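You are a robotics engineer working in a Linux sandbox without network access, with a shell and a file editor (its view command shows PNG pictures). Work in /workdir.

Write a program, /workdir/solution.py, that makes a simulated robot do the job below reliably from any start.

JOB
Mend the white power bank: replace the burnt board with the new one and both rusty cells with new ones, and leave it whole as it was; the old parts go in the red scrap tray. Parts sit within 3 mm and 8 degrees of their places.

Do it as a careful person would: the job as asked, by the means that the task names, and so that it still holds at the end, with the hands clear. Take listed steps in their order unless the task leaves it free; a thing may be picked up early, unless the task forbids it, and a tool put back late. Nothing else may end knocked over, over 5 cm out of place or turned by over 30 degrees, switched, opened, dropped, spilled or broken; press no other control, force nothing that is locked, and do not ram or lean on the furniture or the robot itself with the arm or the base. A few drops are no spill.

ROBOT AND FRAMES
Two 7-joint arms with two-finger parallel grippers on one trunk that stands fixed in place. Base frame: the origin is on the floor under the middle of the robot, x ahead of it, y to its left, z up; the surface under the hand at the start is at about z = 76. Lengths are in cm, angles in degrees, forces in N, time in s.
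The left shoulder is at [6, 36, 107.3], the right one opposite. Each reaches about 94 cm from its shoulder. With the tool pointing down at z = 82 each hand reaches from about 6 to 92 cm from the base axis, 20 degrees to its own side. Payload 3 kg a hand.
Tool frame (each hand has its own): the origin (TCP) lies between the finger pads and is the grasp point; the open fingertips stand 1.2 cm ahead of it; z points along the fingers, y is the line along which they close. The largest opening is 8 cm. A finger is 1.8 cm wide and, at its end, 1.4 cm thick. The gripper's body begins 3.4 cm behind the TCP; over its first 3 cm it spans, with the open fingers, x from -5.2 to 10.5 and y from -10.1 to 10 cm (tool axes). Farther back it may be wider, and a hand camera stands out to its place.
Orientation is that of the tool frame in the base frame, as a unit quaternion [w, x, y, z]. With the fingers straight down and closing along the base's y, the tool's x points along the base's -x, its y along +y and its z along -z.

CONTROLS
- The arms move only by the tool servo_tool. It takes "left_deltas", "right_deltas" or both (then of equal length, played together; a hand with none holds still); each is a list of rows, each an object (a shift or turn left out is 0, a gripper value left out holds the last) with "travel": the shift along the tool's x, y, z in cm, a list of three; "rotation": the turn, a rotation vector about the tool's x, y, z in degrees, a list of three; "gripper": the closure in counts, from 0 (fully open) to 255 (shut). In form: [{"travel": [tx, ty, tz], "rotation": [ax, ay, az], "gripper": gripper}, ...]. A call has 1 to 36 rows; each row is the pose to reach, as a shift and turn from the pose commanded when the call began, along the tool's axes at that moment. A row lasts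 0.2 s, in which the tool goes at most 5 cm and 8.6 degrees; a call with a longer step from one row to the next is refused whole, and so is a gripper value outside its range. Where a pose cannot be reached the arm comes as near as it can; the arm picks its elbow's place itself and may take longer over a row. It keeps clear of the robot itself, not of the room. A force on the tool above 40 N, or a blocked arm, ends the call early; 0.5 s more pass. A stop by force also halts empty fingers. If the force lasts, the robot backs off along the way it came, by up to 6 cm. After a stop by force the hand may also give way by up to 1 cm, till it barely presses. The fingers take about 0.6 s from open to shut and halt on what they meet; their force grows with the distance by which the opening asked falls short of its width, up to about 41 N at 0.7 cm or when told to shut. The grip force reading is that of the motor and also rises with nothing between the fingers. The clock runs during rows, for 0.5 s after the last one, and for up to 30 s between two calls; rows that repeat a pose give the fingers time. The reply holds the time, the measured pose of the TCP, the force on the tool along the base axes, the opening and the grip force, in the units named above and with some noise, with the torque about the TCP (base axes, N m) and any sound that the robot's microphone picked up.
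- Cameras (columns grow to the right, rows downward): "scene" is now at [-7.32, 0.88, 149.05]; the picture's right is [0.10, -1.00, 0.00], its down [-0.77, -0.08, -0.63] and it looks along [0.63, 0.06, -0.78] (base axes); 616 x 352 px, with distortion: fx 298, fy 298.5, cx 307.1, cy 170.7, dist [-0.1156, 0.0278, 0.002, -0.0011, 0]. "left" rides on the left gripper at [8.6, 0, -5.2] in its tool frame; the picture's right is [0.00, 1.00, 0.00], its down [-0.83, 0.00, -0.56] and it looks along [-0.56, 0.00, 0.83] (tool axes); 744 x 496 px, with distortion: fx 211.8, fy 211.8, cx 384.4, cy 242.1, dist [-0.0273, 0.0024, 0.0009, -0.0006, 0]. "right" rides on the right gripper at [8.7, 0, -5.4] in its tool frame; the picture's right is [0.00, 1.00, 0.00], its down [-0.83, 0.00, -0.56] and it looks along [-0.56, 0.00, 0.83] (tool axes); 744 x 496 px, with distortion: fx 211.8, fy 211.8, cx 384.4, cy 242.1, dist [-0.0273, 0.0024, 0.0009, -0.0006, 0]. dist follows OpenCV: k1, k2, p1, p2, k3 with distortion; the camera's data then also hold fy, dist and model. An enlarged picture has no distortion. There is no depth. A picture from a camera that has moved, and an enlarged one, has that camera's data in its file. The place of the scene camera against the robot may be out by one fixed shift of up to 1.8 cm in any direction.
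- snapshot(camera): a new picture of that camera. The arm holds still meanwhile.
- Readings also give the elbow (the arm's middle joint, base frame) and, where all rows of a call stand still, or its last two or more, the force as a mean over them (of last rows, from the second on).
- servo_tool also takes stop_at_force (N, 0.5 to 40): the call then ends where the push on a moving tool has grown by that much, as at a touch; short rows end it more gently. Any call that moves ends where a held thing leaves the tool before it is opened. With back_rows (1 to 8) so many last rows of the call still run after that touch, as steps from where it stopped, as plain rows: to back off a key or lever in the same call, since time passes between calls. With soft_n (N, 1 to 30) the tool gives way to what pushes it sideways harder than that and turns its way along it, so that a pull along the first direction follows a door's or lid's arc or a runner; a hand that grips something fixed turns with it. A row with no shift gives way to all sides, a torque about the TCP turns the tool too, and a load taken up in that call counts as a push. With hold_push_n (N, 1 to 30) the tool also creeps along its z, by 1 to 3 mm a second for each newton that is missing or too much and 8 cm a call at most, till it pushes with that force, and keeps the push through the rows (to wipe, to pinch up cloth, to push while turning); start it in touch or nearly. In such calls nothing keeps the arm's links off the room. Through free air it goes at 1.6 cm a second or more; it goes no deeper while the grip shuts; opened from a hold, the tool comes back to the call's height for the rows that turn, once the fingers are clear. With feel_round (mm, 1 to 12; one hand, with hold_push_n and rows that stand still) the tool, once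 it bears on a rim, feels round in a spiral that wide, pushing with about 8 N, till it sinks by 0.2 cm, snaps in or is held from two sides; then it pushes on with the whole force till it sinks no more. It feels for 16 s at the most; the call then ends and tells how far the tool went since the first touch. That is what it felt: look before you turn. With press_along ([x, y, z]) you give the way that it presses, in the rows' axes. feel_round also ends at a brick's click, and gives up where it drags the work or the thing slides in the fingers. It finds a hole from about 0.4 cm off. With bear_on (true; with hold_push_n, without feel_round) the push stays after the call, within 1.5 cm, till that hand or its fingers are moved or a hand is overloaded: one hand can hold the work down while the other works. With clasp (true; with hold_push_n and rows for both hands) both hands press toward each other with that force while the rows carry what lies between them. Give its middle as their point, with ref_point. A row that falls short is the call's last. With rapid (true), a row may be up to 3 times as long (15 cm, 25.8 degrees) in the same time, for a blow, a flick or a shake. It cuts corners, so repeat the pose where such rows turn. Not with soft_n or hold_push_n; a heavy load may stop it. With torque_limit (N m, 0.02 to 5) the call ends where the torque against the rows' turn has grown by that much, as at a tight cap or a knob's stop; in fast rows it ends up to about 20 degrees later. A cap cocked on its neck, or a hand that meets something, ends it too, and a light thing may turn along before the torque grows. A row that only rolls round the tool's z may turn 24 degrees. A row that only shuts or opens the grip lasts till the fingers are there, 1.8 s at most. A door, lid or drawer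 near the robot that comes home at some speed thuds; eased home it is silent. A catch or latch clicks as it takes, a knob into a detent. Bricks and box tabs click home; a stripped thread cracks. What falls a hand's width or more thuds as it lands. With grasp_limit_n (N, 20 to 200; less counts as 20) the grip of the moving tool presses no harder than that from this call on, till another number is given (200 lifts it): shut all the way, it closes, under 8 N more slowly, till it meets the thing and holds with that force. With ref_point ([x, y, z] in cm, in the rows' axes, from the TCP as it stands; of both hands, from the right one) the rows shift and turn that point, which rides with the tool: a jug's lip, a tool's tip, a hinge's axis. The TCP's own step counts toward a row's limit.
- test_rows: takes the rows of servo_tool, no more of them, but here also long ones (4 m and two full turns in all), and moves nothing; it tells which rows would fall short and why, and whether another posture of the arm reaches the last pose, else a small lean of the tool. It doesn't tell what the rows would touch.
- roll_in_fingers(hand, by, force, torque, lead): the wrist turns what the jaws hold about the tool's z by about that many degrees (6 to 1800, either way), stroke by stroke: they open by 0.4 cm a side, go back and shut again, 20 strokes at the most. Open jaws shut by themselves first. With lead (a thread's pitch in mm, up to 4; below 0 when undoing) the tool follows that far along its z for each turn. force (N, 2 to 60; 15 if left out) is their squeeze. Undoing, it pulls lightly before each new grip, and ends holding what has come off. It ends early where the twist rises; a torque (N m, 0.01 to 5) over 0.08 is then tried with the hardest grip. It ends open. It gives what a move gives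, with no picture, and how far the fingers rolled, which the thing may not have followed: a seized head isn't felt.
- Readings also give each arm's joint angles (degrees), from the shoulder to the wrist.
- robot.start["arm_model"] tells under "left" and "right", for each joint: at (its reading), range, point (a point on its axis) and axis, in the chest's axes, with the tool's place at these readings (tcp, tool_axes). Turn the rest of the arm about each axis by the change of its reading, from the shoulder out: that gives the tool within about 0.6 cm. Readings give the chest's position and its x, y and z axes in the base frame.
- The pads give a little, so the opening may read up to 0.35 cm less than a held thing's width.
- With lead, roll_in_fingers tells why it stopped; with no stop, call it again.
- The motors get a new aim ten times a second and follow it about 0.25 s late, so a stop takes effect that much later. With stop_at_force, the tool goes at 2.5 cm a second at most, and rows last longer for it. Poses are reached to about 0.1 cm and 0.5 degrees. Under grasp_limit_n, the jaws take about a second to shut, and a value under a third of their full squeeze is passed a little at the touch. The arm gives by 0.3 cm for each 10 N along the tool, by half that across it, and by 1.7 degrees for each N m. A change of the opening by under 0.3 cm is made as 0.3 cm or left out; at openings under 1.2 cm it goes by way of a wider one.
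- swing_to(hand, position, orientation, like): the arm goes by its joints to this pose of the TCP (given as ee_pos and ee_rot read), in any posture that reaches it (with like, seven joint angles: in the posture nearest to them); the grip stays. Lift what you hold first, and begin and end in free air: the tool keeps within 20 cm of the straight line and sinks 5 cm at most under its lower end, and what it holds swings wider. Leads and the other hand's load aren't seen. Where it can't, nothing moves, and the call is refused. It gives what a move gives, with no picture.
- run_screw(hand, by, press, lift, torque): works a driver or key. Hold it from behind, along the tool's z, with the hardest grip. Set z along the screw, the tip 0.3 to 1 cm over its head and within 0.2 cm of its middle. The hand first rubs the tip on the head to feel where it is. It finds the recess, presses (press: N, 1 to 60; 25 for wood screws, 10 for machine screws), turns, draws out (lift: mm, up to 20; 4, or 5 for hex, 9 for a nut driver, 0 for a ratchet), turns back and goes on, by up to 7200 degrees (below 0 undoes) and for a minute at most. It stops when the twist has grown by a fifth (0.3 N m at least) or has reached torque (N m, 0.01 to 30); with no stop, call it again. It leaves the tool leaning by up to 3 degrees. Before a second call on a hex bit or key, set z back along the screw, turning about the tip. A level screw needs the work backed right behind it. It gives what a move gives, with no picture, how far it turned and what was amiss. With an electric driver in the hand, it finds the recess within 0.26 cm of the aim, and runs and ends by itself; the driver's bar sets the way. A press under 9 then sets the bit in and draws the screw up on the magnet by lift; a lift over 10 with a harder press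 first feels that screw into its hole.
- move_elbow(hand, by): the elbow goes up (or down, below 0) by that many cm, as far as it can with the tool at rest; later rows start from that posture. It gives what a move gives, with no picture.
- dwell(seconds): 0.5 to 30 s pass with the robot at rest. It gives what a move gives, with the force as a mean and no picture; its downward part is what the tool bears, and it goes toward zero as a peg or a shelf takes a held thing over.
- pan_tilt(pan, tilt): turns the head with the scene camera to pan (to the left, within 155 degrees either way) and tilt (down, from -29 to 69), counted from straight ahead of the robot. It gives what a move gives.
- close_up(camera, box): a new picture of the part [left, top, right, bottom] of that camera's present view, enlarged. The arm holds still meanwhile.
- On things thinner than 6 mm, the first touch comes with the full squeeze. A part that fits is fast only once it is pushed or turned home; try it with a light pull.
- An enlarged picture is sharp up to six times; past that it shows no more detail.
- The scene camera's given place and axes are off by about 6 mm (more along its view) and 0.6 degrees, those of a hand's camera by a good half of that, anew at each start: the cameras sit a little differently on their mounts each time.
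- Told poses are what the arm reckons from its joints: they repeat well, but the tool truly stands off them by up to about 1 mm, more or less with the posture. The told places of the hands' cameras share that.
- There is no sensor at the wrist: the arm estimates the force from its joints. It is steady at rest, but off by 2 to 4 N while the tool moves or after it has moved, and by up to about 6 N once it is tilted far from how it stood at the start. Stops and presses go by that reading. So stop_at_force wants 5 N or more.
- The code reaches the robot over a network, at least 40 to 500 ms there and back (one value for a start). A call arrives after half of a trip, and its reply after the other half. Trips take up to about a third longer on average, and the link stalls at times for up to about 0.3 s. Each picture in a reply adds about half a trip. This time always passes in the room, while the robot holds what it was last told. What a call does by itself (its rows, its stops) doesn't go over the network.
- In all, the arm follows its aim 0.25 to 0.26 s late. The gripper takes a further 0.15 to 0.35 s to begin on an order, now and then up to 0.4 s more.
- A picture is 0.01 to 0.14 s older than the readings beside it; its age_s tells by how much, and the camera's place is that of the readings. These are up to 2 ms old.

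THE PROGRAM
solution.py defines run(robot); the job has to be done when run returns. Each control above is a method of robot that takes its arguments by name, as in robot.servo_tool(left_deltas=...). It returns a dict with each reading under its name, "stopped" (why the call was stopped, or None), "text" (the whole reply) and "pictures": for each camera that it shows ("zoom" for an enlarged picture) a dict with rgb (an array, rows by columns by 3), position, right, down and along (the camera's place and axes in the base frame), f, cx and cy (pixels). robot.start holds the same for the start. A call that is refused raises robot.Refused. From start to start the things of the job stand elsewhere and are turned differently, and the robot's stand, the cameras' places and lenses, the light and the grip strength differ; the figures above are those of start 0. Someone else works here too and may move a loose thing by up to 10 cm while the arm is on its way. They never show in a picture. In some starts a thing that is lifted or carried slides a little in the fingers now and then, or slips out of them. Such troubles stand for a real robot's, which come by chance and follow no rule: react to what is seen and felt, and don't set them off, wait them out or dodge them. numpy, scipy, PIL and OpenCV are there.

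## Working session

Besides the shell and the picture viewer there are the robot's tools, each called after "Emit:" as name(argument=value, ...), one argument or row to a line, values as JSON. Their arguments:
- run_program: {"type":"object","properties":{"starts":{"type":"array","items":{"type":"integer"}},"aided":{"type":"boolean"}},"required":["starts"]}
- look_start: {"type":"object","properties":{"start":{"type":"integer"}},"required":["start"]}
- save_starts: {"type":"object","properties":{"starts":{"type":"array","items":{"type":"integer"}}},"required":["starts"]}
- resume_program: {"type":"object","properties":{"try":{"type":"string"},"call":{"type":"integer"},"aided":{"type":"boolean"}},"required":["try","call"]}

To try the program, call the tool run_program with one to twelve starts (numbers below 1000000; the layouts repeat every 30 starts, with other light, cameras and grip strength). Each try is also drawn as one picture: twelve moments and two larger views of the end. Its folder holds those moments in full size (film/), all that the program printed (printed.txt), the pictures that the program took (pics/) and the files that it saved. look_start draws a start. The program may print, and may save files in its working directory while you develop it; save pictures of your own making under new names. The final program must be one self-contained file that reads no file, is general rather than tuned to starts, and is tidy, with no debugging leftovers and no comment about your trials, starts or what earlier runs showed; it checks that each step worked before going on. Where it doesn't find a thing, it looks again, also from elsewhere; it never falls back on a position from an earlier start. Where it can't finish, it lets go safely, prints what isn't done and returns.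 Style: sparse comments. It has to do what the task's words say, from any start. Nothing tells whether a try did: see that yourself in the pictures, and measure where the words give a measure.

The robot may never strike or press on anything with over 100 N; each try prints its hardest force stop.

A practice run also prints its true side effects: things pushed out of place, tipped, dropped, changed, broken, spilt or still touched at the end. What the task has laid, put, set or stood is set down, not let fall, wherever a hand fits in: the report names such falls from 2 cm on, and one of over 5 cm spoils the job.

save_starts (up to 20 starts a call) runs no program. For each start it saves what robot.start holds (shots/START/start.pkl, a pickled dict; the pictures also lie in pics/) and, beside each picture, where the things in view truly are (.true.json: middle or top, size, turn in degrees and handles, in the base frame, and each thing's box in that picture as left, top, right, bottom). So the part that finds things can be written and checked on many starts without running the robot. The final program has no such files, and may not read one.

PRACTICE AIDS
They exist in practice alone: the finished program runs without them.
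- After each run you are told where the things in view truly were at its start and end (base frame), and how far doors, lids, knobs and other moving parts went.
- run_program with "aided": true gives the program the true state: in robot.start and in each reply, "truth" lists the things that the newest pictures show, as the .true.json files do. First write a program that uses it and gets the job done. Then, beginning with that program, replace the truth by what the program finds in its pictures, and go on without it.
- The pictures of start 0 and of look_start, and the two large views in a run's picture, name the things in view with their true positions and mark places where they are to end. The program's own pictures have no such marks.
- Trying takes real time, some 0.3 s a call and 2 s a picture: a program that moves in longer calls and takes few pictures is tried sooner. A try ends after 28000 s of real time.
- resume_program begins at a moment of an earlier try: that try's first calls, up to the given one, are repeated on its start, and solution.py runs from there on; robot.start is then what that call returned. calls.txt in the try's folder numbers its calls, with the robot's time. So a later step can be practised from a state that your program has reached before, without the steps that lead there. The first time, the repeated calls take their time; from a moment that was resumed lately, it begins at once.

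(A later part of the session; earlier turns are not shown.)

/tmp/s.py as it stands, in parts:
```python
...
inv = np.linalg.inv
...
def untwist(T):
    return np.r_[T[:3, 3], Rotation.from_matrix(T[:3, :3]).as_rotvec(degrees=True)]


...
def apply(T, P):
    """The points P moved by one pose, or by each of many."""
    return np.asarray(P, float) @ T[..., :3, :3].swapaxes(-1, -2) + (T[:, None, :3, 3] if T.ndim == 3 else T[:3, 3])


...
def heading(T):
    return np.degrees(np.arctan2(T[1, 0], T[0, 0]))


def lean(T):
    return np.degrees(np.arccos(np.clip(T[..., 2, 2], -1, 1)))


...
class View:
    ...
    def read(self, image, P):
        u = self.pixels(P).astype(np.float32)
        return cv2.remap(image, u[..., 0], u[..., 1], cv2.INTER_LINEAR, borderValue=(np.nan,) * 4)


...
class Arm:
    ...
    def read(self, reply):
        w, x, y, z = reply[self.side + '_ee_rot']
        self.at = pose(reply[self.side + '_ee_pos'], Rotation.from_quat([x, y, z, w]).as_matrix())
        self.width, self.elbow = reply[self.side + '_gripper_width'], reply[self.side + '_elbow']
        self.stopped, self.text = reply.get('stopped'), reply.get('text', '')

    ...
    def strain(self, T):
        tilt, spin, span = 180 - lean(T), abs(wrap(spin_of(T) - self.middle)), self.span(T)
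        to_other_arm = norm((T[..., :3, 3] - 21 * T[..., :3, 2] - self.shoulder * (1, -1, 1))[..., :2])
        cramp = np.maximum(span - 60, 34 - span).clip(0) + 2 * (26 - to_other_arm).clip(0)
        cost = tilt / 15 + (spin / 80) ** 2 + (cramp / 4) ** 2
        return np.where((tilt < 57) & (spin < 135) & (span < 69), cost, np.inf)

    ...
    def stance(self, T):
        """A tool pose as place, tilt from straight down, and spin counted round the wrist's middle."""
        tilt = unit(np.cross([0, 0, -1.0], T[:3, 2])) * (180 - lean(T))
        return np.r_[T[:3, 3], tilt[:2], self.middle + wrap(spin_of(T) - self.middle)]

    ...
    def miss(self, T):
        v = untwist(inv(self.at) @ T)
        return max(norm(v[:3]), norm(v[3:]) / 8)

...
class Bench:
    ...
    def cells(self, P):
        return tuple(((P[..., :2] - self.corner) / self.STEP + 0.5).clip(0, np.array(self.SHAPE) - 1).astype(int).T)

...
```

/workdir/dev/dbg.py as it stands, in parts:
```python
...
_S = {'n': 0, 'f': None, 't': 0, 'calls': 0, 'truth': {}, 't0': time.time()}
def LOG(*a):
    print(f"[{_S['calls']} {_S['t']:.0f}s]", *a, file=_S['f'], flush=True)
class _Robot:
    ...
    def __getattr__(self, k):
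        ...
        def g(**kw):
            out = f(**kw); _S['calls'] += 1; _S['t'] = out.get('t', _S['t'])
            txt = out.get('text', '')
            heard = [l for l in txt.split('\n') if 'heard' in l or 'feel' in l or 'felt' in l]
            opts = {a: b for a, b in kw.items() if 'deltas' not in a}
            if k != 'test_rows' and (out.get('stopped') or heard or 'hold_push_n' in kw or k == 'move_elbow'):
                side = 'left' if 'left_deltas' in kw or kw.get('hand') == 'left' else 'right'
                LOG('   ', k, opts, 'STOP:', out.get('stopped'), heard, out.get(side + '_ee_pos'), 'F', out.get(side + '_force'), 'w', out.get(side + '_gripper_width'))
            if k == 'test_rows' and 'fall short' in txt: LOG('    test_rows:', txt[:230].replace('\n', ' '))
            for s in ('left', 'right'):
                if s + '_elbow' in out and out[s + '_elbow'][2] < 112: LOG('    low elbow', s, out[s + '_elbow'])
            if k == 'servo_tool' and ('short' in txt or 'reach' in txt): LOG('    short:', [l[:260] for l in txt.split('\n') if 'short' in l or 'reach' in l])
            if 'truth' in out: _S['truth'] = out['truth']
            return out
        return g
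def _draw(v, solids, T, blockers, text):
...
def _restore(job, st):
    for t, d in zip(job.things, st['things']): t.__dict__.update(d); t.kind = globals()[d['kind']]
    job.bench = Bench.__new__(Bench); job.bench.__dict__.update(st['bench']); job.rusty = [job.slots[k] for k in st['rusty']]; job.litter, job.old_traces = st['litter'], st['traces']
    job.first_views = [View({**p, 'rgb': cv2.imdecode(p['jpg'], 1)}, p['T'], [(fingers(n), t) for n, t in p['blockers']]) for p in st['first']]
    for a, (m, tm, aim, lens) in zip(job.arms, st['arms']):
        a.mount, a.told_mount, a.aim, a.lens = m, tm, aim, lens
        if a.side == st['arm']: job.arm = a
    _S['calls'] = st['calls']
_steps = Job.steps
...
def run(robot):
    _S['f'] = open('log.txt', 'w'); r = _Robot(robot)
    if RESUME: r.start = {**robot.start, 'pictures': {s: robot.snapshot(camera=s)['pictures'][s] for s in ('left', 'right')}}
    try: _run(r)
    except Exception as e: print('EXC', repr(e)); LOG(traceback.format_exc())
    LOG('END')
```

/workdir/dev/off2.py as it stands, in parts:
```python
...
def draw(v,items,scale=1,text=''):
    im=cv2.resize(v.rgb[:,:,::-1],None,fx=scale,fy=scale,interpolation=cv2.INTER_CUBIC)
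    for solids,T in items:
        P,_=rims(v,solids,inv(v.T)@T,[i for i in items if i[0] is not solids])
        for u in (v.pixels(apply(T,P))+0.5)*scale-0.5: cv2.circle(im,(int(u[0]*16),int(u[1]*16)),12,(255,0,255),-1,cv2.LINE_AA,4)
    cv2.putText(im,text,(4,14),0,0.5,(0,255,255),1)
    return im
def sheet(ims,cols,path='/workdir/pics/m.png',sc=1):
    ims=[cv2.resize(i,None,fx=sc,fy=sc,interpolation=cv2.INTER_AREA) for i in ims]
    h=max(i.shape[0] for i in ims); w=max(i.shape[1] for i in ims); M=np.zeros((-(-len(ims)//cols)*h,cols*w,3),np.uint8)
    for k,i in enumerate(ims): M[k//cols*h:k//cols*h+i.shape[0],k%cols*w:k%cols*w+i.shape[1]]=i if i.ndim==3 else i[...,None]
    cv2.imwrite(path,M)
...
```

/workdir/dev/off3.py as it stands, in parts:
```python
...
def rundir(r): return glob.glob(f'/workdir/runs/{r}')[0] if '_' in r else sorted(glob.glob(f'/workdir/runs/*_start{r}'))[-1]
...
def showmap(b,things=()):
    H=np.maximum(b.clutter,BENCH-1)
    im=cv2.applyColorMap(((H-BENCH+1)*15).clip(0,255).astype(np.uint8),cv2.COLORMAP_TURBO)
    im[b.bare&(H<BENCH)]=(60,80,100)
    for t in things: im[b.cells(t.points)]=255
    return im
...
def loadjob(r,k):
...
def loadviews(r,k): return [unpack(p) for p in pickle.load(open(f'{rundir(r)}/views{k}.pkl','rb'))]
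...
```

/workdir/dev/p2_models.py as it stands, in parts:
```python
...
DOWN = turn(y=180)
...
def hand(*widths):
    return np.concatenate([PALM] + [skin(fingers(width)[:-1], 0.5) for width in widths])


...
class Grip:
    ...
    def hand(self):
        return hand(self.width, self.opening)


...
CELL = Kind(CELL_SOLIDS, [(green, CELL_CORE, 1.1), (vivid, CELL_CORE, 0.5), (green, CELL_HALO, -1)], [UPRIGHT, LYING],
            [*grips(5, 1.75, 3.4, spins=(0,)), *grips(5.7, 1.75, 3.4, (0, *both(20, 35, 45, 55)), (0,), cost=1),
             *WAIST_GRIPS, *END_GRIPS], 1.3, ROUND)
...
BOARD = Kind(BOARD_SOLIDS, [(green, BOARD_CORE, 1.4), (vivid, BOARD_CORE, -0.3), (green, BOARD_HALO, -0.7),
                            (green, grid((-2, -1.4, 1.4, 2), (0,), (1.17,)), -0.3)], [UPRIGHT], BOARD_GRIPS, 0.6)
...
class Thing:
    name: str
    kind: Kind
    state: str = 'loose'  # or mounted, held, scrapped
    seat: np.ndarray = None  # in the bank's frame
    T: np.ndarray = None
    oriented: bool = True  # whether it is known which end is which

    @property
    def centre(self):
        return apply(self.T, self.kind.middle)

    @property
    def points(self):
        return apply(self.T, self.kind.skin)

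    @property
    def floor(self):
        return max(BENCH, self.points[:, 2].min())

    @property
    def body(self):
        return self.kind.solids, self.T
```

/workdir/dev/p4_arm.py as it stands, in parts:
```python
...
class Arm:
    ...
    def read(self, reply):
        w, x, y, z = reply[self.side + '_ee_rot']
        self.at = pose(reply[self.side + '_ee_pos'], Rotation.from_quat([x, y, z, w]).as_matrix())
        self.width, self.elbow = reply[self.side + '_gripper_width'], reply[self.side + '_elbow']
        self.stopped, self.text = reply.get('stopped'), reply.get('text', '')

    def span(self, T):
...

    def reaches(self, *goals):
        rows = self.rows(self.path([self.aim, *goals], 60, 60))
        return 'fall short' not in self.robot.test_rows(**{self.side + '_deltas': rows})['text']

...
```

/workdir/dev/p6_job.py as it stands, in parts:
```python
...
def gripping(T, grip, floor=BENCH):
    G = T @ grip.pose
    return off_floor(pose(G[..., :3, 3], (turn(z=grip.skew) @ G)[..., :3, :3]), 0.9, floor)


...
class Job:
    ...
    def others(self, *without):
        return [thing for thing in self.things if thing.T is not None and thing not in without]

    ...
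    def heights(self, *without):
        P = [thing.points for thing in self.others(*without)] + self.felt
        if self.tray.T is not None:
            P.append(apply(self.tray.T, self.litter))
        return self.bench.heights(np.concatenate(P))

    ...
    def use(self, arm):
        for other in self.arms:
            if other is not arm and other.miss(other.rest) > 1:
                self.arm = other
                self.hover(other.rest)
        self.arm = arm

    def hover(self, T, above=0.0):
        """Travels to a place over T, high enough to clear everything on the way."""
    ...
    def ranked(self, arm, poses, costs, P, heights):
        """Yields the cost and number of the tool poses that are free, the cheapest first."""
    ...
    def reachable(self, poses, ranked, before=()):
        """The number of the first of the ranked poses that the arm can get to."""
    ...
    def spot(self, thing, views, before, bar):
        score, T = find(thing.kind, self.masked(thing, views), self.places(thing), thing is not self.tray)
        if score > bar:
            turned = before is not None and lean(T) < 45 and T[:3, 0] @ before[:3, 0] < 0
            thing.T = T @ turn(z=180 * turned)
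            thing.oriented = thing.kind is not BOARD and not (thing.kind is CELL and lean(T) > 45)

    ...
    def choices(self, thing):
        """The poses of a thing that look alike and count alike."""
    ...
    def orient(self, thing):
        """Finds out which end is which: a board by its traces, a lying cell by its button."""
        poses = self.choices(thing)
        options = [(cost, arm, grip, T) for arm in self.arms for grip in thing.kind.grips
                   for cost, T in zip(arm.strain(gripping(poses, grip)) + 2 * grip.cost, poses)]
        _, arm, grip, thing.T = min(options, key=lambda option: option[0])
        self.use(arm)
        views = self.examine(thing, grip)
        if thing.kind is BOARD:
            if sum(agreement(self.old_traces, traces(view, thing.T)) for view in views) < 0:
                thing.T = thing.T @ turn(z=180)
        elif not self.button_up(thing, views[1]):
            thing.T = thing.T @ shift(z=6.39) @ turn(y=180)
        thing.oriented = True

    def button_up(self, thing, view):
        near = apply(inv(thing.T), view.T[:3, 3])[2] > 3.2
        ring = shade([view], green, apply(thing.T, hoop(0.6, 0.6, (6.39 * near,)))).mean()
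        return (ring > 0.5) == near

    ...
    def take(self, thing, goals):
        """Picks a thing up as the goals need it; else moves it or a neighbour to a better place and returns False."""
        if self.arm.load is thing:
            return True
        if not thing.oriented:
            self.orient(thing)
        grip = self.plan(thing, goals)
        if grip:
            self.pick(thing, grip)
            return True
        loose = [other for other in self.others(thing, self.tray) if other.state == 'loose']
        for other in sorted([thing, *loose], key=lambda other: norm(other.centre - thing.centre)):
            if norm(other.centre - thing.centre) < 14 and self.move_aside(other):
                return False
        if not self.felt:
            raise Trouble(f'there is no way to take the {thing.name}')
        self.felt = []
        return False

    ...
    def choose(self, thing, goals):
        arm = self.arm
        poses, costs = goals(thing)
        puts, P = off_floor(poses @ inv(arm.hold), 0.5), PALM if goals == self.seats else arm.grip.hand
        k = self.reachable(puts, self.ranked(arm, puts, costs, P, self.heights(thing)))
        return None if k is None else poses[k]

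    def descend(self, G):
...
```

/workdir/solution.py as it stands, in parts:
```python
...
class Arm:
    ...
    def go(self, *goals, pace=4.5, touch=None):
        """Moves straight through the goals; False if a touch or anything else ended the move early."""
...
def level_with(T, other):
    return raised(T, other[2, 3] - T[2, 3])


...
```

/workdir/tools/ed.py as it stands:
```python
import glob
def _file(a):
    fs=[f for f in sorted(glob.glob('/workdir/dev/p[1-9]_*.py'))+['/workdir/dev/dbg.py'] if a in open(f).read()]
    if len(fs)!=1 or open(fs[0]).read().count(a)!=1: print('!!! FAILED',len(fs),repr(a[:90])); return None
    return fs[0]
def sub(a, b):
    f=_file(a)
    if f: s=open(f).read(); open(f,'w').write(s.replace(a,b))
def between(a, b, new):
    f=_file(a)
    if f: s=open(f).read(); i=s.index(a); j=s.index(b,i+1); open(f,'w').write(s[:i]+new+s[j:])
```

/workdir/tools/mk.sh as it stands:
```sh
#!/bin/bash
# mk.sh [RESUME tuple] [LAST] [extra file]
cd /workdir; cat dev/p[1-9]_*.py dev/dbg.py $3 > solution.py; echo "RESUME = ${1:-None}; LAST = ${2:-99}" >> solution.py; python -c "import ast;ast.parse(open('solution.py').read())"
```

```bash
cd /workdir && cat > dev/t24.py <<'E'
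exec(open('/workdir/dev/off3.py').read())
ims=[]
for r,get,sv in (('030_start162',lambda j:j.spacer,3),('030_start153',lambda j:j.rusty[0],2)):
    j=loadjob(r,99); th=get(j); print(r,th.centre,heading(th.T),lean(th.T))
    H=j.heights(th); spun=j.choices(th); out=[]
    for arm in j.arms:
      for g in th.kind.grips:
        takes=gripping(spun,g,th.floor); st=arm.strain(takes)
        for T,s in zip(takes,st):
            if np.isfinite(s):
                P=apply(T,g.hand); bad=P[:,2]<H[0][j.bench.cells(P)]
                out.append((bad.sum(),arm.side,untwist(inv(DOWN)@g.pose)[[0,2,4,5]].round(1),g.width,g.skew,arm.stance(T)[3:].round(),'strain',s.round(1),g.hand[bad].mean(0).round(1) if bad.any() else '',P[bad].mean(0).round(1) if bad.any() else ''))
    for o in sorted(out,key=lambda o:o[0])[:6]: print(*o)
    V=loadviews(r,max(int(f[-5]) for f in glob.glob(rundir(r)+'/views?.pkl')))
    ims+=[cv2.resize(showmap(j.bench,j.others())[::-1,::-1],None,fx=2.1,fy=2.1,interpolation=0),draw(V[3],[th.body])]
sheet(ims,2)
E
python dev/t24.py
```

```text
030_start162 [43.495  8.997 77.043] 94.48481330301773 13.839309199196194
5 right [-0.  -1.4  0.   0. ] 2.3 0.0 [  2. -14.  94.] strain 1.0 [0.  3.4 1.2] [40.3  8.8 76.1]
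5 left [  -0.    -1.4   -0.  -180. ] 2.3 0.0 [  2. -14. -86.] strain 0.9 [ 0.  -3.4  1.2] [40.3  8.8 76.1]
030_start153 [63.953 -5.784 77.103] -6.718766247855218 93.2513275075809
20 left [ -0.   -3.2 -69.3 -69.3] 6.45 18 [  18.  -24. -136.] strain 2.7 [ 0.7  1.5 -0.3] [64.8 -6.8 78.4]
21 left [ -0.   -3.2 -69.3 -69.3] 6.45 18 [   8.  -13. -137.] strain 1.7 [ 0.7  2.9 -0.3] [65.8 -7.7 78.3]
25 right [ -0.   -3.2 -69.3  69.3] 6.45 18 [ 18. -24.  44.] strain 2.2 [ 1.9 -1.2 -1.2] [62.6 -8.4 77.8]
25 left [ -0.   -3.2 -69.3  69.3] 6.45 18 [ 18. -24.  44.] strain 4.3 [ 1.9 -1.2 -1.2] [62.6 -8.4 77.8]
30 right [ -0.   -3.2 -69.3  69.3] 6.45 18 [  8. -13.  43.] strain 1.2 [-1.4 -2.1 -1.8] [65.4 -6.8 79.9]
30 left [ -0.   -3.2 -69.3  69.3] 6.45 18 [  8. -13.  43.] strain 3.3 [-1.4 -2.1 -1.8] [65.4 -6.8 79.9]
```

View /workdir/pics/m.png

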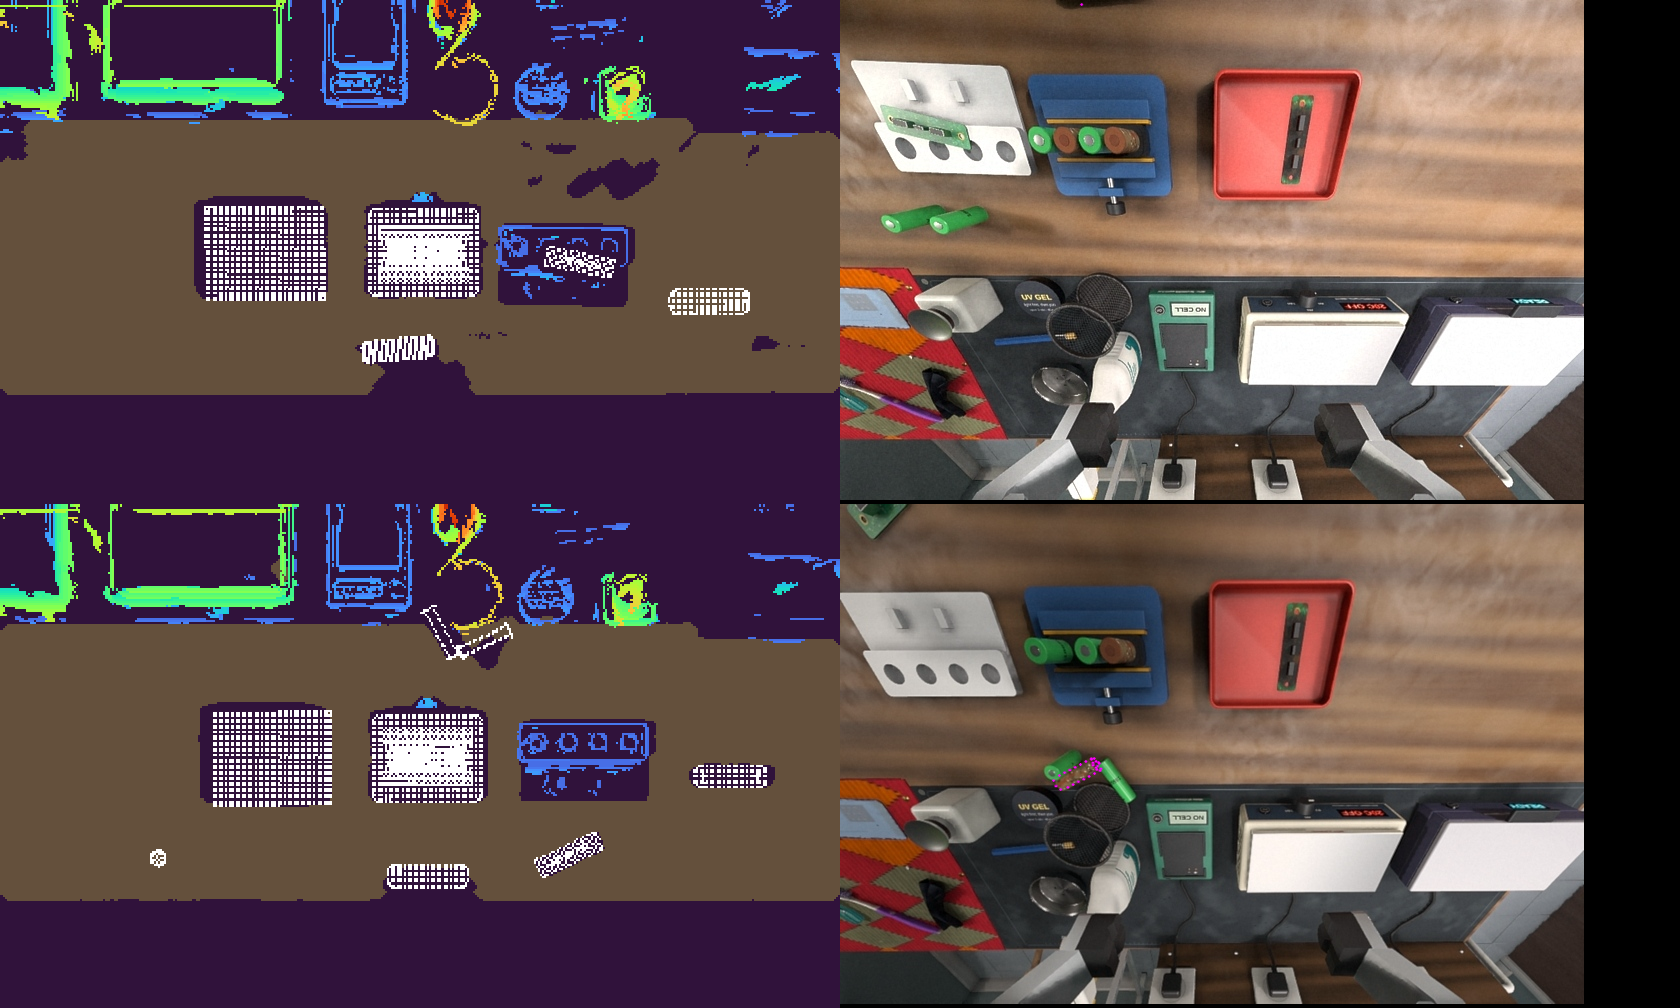

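```bash
cd /workdir && cat dev/p[1-6]_*.py > solution.py && cat >> solution.py <<'E'
def run(robot):
    s=robot.start
    def show(r,tag): print(tag,[ (k,r[k]) for k in ('right_ee_pos','right_joint angles','right_elbow','left_joint angles','left_elbow','t')], r.get('stopped'))
    show(s,'start')
    robot.start={**s,'pictures':{c:robot.snapshot(camera=c)['pictures'][c] for c in ('left','right')}}
    arm=Arm(robot,'right')
    arm.go(level_with(arm.at,arm.rest)); show(robot.dwell(seconds=0.5),'up')
    arm.go(arm.rest); r=robot.dwell(seconds=0.5); show(r,'rest')
    r=robot.swing_to(hand='right',position=r['right_ee_pos'],orientation=r['right_ee_rot'],like=[0,-20,0,130,0,60,0]); show(r,'swung'); print(r['text'][:700])
E
```

```text
(no output)
```

Emit:
resume_program(
  try="030_start150",
  call=314,
  aided=true,
)

```text
start 150: the program ran to its end; ended at 489 s after 7 calls; force stops 0; side effects: none; picture: runs/031_start150/film.png
truly, at the start (base frame, cm): green cell middle [43.5, 3.8, 79.2], turned 163.0 degrees; green cell middle [43.0, -9.4, 79.2], turned -148.0 degrees; new board middle [63.1, -18.5, 78.0], turned 95.0 degrees; white outer shell middle [55.0, 6.0, 83.5], turned -90.0 degrees; burnt board middle [55.0, 6.0, 86.4], turned -90.0 degrees; scrap top [55.0, 24.5, 76.4], turned -90.0 degrees; red scrap tray middle [55.0, 24.5, 77.2], turned -90.0 degrees; new parts stand middle [59.8, -13.0, 76.7], turned -96.0 degrees; alcohol dish middle [74.0, -18.0, 84.4], slid to -0.0 (shut 0.0, open 0.7); blue bench vice middle [55.9, 6.0, 78.0], turned -90.0 degrees; alcohol dispenser middle [74.0, -18.0, 79.7], turned 90.0 degrees; warming plate dial middle [73.0, 30.8, 79.1], turned to -90.0 degrees (shut -90.0, open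 90.0); warming plate key middle [73.6, 25.2, 79.3], slid to -0.0 (shut 0.0, open 0.2); glue tin lid middle [74.0, -8.0, 77.7], turned 90.0 degrees; tin of ultraviolet glue middle [74.0, -8.0, 77.0], turned 90.0 degrees; tool pot middle [74.5, 1.2, 80.9], turned 90.0 degrees
truly, at the end (base frame, cm): green cell middle [55.0, 5.0, 82.0], turned 107.0 degrees; green cell middle [55.0, 7.0, 82.0], turned -90.0 degrees; green cell middle [55.0, 9.2, 82.0], turned -157.0 degrees; green cell middle [55.0, 2.8, 82.0], turned -90.0 degrees; orange cell spacer middle [55.0, 6.0, 85.6], turned -90.0 degrees; new board middle [63.2, -18.5, 78.0], turned 95.0 degrees; white outer shell middle [49.1, -26.0, 79.8], turned -90.0 degrees; burnt board middle [55.0, 21.8, 77.0], turned -1.0 degrees; rusty cell middle [54.1, 28.7, 77.3], turned -106.0 degrees; rusty cell middle [54.5, 18.9, 77.3], turned 94.0 degrees; scrap top [55.1, 23.8, 76.4], turned -91.0 degrees; red scrap tray middle [55.1, 23.8, 77.2], turned -91.0 degrees; ultraviolet lamp box key middle [73.7, 53.0, 77.9], slid to -0.0 (shut 0.0, open 0.2)
truly, parts that move: alcohol dish slides from 0 (shut) to 7 (open) mm: -0 at the start, -0 to -0 on the way, -0 at the end; warming plate dial turns from -90 (shut) to 90 (open) degrees: -90 at the start, -90 to -90 on the way, -90 at the end; warming plate key slides from 0 (shut) to 2 (open) mm: -0 at the start, -0 to -0 on the way, -0 at the end; ultraviolet lamp box key slides from 0 (shut) to 2 (open) mm: -0 at the start, -0 to -0 on the way, -0 at the end; screen cleaner spray trigger turns from 0 (shut) to 20 (open) degrees: -0 at the start, -0 to -0 on the way, -0 at the end; cell charger key slides from 0 (shut) to 2 (open) mm: -0 at the start, -0 to -0 on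 the way, -0 at the end; ultraviolet box lid turns from 0 (shut) to 100 (open) degrees: -0 at the start, -0 to -0 on the way, -0 at the end
start [('right_ee_pos', [63.17, -18.67, 86.47]), ('right_joint angles', [140.3, -48.3, -118.0, 112.2, -52.5, 55.9, -45.9]), ('right_elbow', [30.8, -47.11, 125.49]), ('left_joint angles', [-41.4, -31.6, 21.2, 147.9, 12.4, 62.6, -29.2]), ('left_elbow', [0.51, 27.1, 138.21]), ('t', 478.4)] None
up [('right_ee_pos', [63.12, -18.62, 107.02]), ('right_joint angles', [128.9, -35.7, -97.9, 104.3, -36.2, 75.0, -54.3]), ('right_elbow', [24.51, -45.9, 132.3]), ('left_joint angles', [-41.4, -31.6, 21.2, 147.9, 12.4, 62.6, -29.2]), ('left_elbow', [0.51, 27.1, 138.21]), ('t', 481.8)] None
rest [('right_ee_pos', [41.97, -47.94, 106.97]), ('right_joint angles', [40.1, -49.0, -50.8, 146.0, -37.3, 73.6, 13.3]), ('right_elbow', [-5.49, -54.0, 132.0]), ('left_joint angles', [-41.4, -31.6, 21.2, 147.9, 12.4, 62.6, -29.1]), ('left_elbow', [0.52, 27.21, 138.2]), ('t', 486.5)] None
swung [('right_ee_pos', [41.96, -47.93, 106.92]), ('right_joint angles', [-13.2, -30.2, -4.9, 148.8, -2.6, 60.9, -15.9]), ('right_elbow', [-2.7, -34.7, 138.7]), ('left_joint angles', [-41.4, -31.6, 21.2, 147.9, 12.4, 62.6, -29.1]), ('left_elbow', [0.52, 27.21, 138.2]), ('t', 488.7)] None
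t: 488.7
left_ee_pos: [42.11, 48.08, 106.97]
left_ee_rot: [0.0, 0.002, 1.0, -0.001]
left_force: [-0.2, 1.1, -0.8]
left_wrist_torque: [-0.11, 0.0, -0.1]
left_gripper_width: 7.97
left_finger_force: 0.0
left_joint angles: [-41.4, -31.6, 21.2, 147.9, 12.4, 62.6, -29.1]
left_elbow: [0.52, 27.21, 138.2]
right_ee_pos: [41.96, -47.93, 106.92]
right_ee_rot: [0.004, 0.003, 1.0, 0.001]
right_force: [0.8, 1.3, 1.3]
right_wrist_torque: [-0.12, 0.11, 0.1]
right_gripper_width: 7.97
right_finger_force: 0.1
right_joint angles: [-13.2, -30.2, -4.9, 148.8, -2.6, 60.9, -15.9]
right_elbow: [-2.7, -34.7, 138.7]
chest position: [-0.01, -0.0, 107.29]
chest axes: [[1.0, 0.0, -0.0001], [0.0, 1.0, 0.0], [0.0001, 0.0,
```

```bash
cd /workdir && cat > /tmp/e.py <<'E'
exec(open('tools/ed.py').read())
sub('''        self.stopped, self.text = reply.get('stopped'), reply.get('text', '')
''','''        self.wound = abs(reply[self.side + '_joint angles'][2]) > 50
        self.stopped, self.text = reply.get('stopped'), reply.get('text', '')
''')
sub('''    def reaches(self, *goals):''','''    def unwind(self):
        """The elbow drifts over many moves; at rest, in free air, the arm swings back to a plain posture."""
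        x, y, z, w = Rotation.from_matrix(self.rest[:3, :3]).as_quat().tolist()
        with contextlib.suppress(self.robot.Refused):
            self.read(self.robot.swing_to(hand=self.side, position=self.rest[:3, 3].tolist(),
                                          orientation=[w, x, y, z], like=[0, -25, 0, 145, 0, 60, 0]))
            self.aim = self.at if self.stopped else self.rest

    def reaches(self, *goals):''')
sub('''            if other is not arm and other.miss(other.rest) > 1:
                self.arm = other
                self.hover(other.rest)
''','''            if other.wound or other is not arm and other.miss(other.rest) > 1:
                self.arm = other
                self.hover(other.rest)
                other.unwind()
''')
sub('''        k = self.reachable(puts, self.ranked(arm, puts, costs, P, self.heights(thing)))
        return None if k is None else poses[k]
''','''        for _ in range(2):
            k = self.reachable(puts, self.ranked(arm, puts, costs, P, self.heights(thing)))
            if k is not None:
                return poses[k]
            self.hover(arm.rest)
            arm.unwind()
        return None
''')
sub("    oriented: bool = True  # whether it is known which end is which","    rough: bool = False  # seen only from afar, so that its tilt and its ends are in doubt")
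sub("thing.oriented = thing.kind is not BOARD and not (thing.kind is CELL and lean(T) > 45)","thing.rough = thing.kind is BOARD or lean(T) > 6")
sub('''        """Finds out which end is which: a board by its traces, a lying cell by its button."""''','''        """Takes a close look, and tells a board's ends by its traces and a lying cell's by its button."""''')
sub("        elif not self.button_up(thing, views[1]):","        elif thing.kind is CELL and lean(thing.T) > 45 and not self.button_up(thing, views[1]):")
sub("        thing.oriented = True\n","        thing.rough = False\n")
s=open('dev/p6_job.py').read().replace('if not thing.oriented:','if thing.rough:'); open('dev/p6_job.py','w').write(s)
sub('''            if k == 'servo_tool' and ('short' in txt''','''            for s in ('left', 'right'):
                J = out.get(s + '_joint angles')
                if J is not None:
                    if k == 'swing_to' and kw['hand'] == s and (abs(_S.get(s, J)[2]) > 50 or out.get('stopped') or abs(J[2]) > 20): LOG('    swung', s, _S.get(s), '->', J, out.get('stopped'))
                    _S[s] = J; _S['top'] = np.maximum(_S.get('top', 0), np.abs(J))
            if k == 'servo_tool' and ('short' in txt''')
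sub("    LOG('END')","    LOG('END', _S.get('top'))")
sub("t.__dict__.update(d); t.kind = globals()[d['kind']]","t.__dict__.update(d); t.kind = globals()[d['kind']]; t.rough = d.get('rough', not d.get('oriented'))")
E
python /tmp/e.py; grep -n "oriented" dev/p[1-6]_*.py; cat tools/sm.py; grep -n "STEP 1[01]" runs/030_start162/log.txt runs/030_start150/log.txt
```

```text
import sys,re,glob
# one compact paragraph for each run
for r in sys.argv[1:]:
    for d in (sorted(glob.glob(f'/workdir/runs/{r}_start*')) if re.fullmatch(r'0\d\d',r) else [sorted(glob.glob(f'/workdir/runs/*_start{r}'))[-1]]):
        L=open(d+'/log.txt').read().split('\n'); out=[]; k=0; npl={}
        for l in L:
            m=re.search(r'STEP (\d+)',l)
            if m: k=int(m[1]); continue
            b=re.sub(r'^\[(\d+) \d+s\] *',r'@\1 ',l); b=re.sub(r' +',' ',b).replace('array','').replace('[ ','[')
            m=re.search(r'share (\S+)',l); s=re.search(r'lower short (\S+)',l); p=re.search(r' plan ',l)
            if p: npl[k]=npl.get(k,0)+1
            bad=(m and float(m[1])<0.5) or re.search(r'short:|DROP|LOST|RECOVER|Trouble:|Error|hold False|seated False|choose None|camera False|feel_round|test_rows|traces|button_up|Refused',l) \
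                or (s and abs(float(s[1]))>0.3 and k!=13) or ('STOP' in l and not re.search(r'heard: (pop|snap)|STOP: None \[\]',l) and not ("'stop_at_force': 6" in l and 'as much as was asked' in l and 'heard' not in l)) or (p and npl[k]>1) or (' find ' in l and k>0)
            if bad: out.append(f'  s{k} '+re.sub(r'stopped in (row \d+) \(\w+ hand\): the force on the tool changed by as much as was asked;.*?(\[)',r'touch \1 \2',b)[:190])
        print('==',d.split('/')[-1],'last step',k,L[-2][:14],'snap' if any('snap' in l for l in L) else 'NO SNAP'); print('\n'.join(out[:int(40)]))
runs/030_start162/log.txt:159:[248 391s] STEP 10 putting the spacer back  (real 817s)
runs/030_start150/log.txt:159:[232 359s] STEP 10 putting the spacer back  (real 772s)
runs/030_start150/log.txt:183:[258 394s] STEP 11 fitting the new board  (real 844s)
```

```bash
cd /workdir && cat > /tmp/e.py <<'E'
exec(open('tools/ed.py').read())
sub("d.get('rough', not d.get('oriented'))","d.get('rough', not d.get('oriented') or (t.T is not None and lean(t.T) > 6))")
sub("        if a.side == st['arm']: job.arm = a\n    _S","        if a.miss(a.aim) > 1: a.aim = a.at\n        if a.side == st['arm']: job.arm = a\n    _S")
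E
python /tmp/e.py; sed -i "s/short:|DROP/short:|swung|DROP/; s/L\[-2\]\[:14\]/re.sub(' +',' ',L[-2])[:70]/; s/|traces|/|traces agree -?0.[012]|/" tools/sm.py; tools/mk.sh "('030_start150',11)" 11
```

```text
(no output)
```

Emit:
resume_program(
  try="030_start150",
  call=314,
  aided=true,
)

```text
start 150: the program ran to its end; ended at 651 s after 94 calls; force stops 0; side effects: none; picture: runs/032_start150/film.png
truly, at the start (base frame, cm): green cell middle [43.5, 3.8, 79.2], turned 163.0 degrees; green cell middle [43.0, -9.4, 79.2], turned -148.0 degrees; new board middle [63.1, -18.5, 78.0], turned 95.0 degrees; white outer shell middle [55.0, 6.0, 83.5], turned -90.0 degrees; burnt board middle [55.0, 6.0, 86.4], turned -90.0 degrees; scrap top [55.0, 24.5, 76.4], turned -90.0 degrees; red scrap tray middle [55.0, 24.5, 77.2], turned -90.0 degrees; new parts stand middle [59.8, -13.0, 76.7], turned -96.0 degrees; alcohol dish middle [74.0, -18.0, 84.4], slid to -0.0 (shut 0.0, open 0.7); blue bench vice middle [55.9, 6.0, 78.0], turned -90.0 degrees; alcohol dispenser middle [74.0, -18.0, 79.7], turned 90.0 degrees; warming plate dial middle [73.0, 30.8, 79.1], turned to -90.0 degrees (shut -90.0, open 90.0); warming plate key middle [73.6, 25.2, 79.3], slid to -0.0 (shut 0.0, open 0.2); glue tin lid middle [74.0, -8.0, 77.7], turned 90.0 degrees; tin of ultraviolet glue middle [74.0, -8.0, 77.0], turned 90.0 degrees; tool pot middle [74.5, 1.2, 80.9], turned 90.0 degrees
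truly, at the end (base frame, cm): green cell middle [55.0, 5.0, 82.0], turned 107.0 degrees; green cell middle [55.0, 7.0, 82.0], turned -90.0 degrees; green cell middle [55.0, 9.2, 82.0], turned -157.0 degrees; green cell middle [55.0, 2.8, 82.0], turned -90.0 degrees; orange cell spacer middle [55.0, 6.0, 85.6], turned -90.0 degrees; new board middle [55.0, 6.0, 86.4], turned -90.0 degrees; white outer shell middle [49.1, -26.0, 79.8], turned -90.0 degrees; burnt board middle [55.0, 21.8, 77.0], turned -1.0 degrees; rusty cell middle [54.1, 28.7, 77.3], turned -106.0 degrees; rusty cell middle [54.5, 18.9, 77.3], turned 94.0 degrees; scrap top [55.1, 23.8, 76.4], turned -91.0 degrees; red scrap tray middle [55.1, 23.8, 77.2], turned -91.0 degrees; ultraviolet lamp box key middle [73.7, 53.0, 77.9], slid to -0.0 (shut 0.0, open 0.2)
truly, parts that move: alcohol dish slides from 0 (shut) to 7 (open) mm: -0 at the start, -0 to -0 on the way, -0 at the end; warming plate dial turns from -90 (shut) to 90 (open) degrees: -90 at the start, -90 to -90 on the way, -90 at the end; warming plate key slides from 0 (shut) to 2 (open) mm: -0 at the start, -0 to -0 on the way, -0 at the end; ultraviolet lamp box key slides from 0 (shut) to 2 (open) mm: -0 at the start, -0 to -0 on the way, -0 at the end; screen cleaner spray trigger turns from 0 (shut) to 20 (open) degrees: -0 at the start, -0 to -0 on the way, -0 at the end; cell charger key slides from 0 (shut) to 2 (open) mm: -0 at the start, -0 to -0 on the way, -0 at the end
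The power bank is mended and the old parts are in the scrap tray.
```

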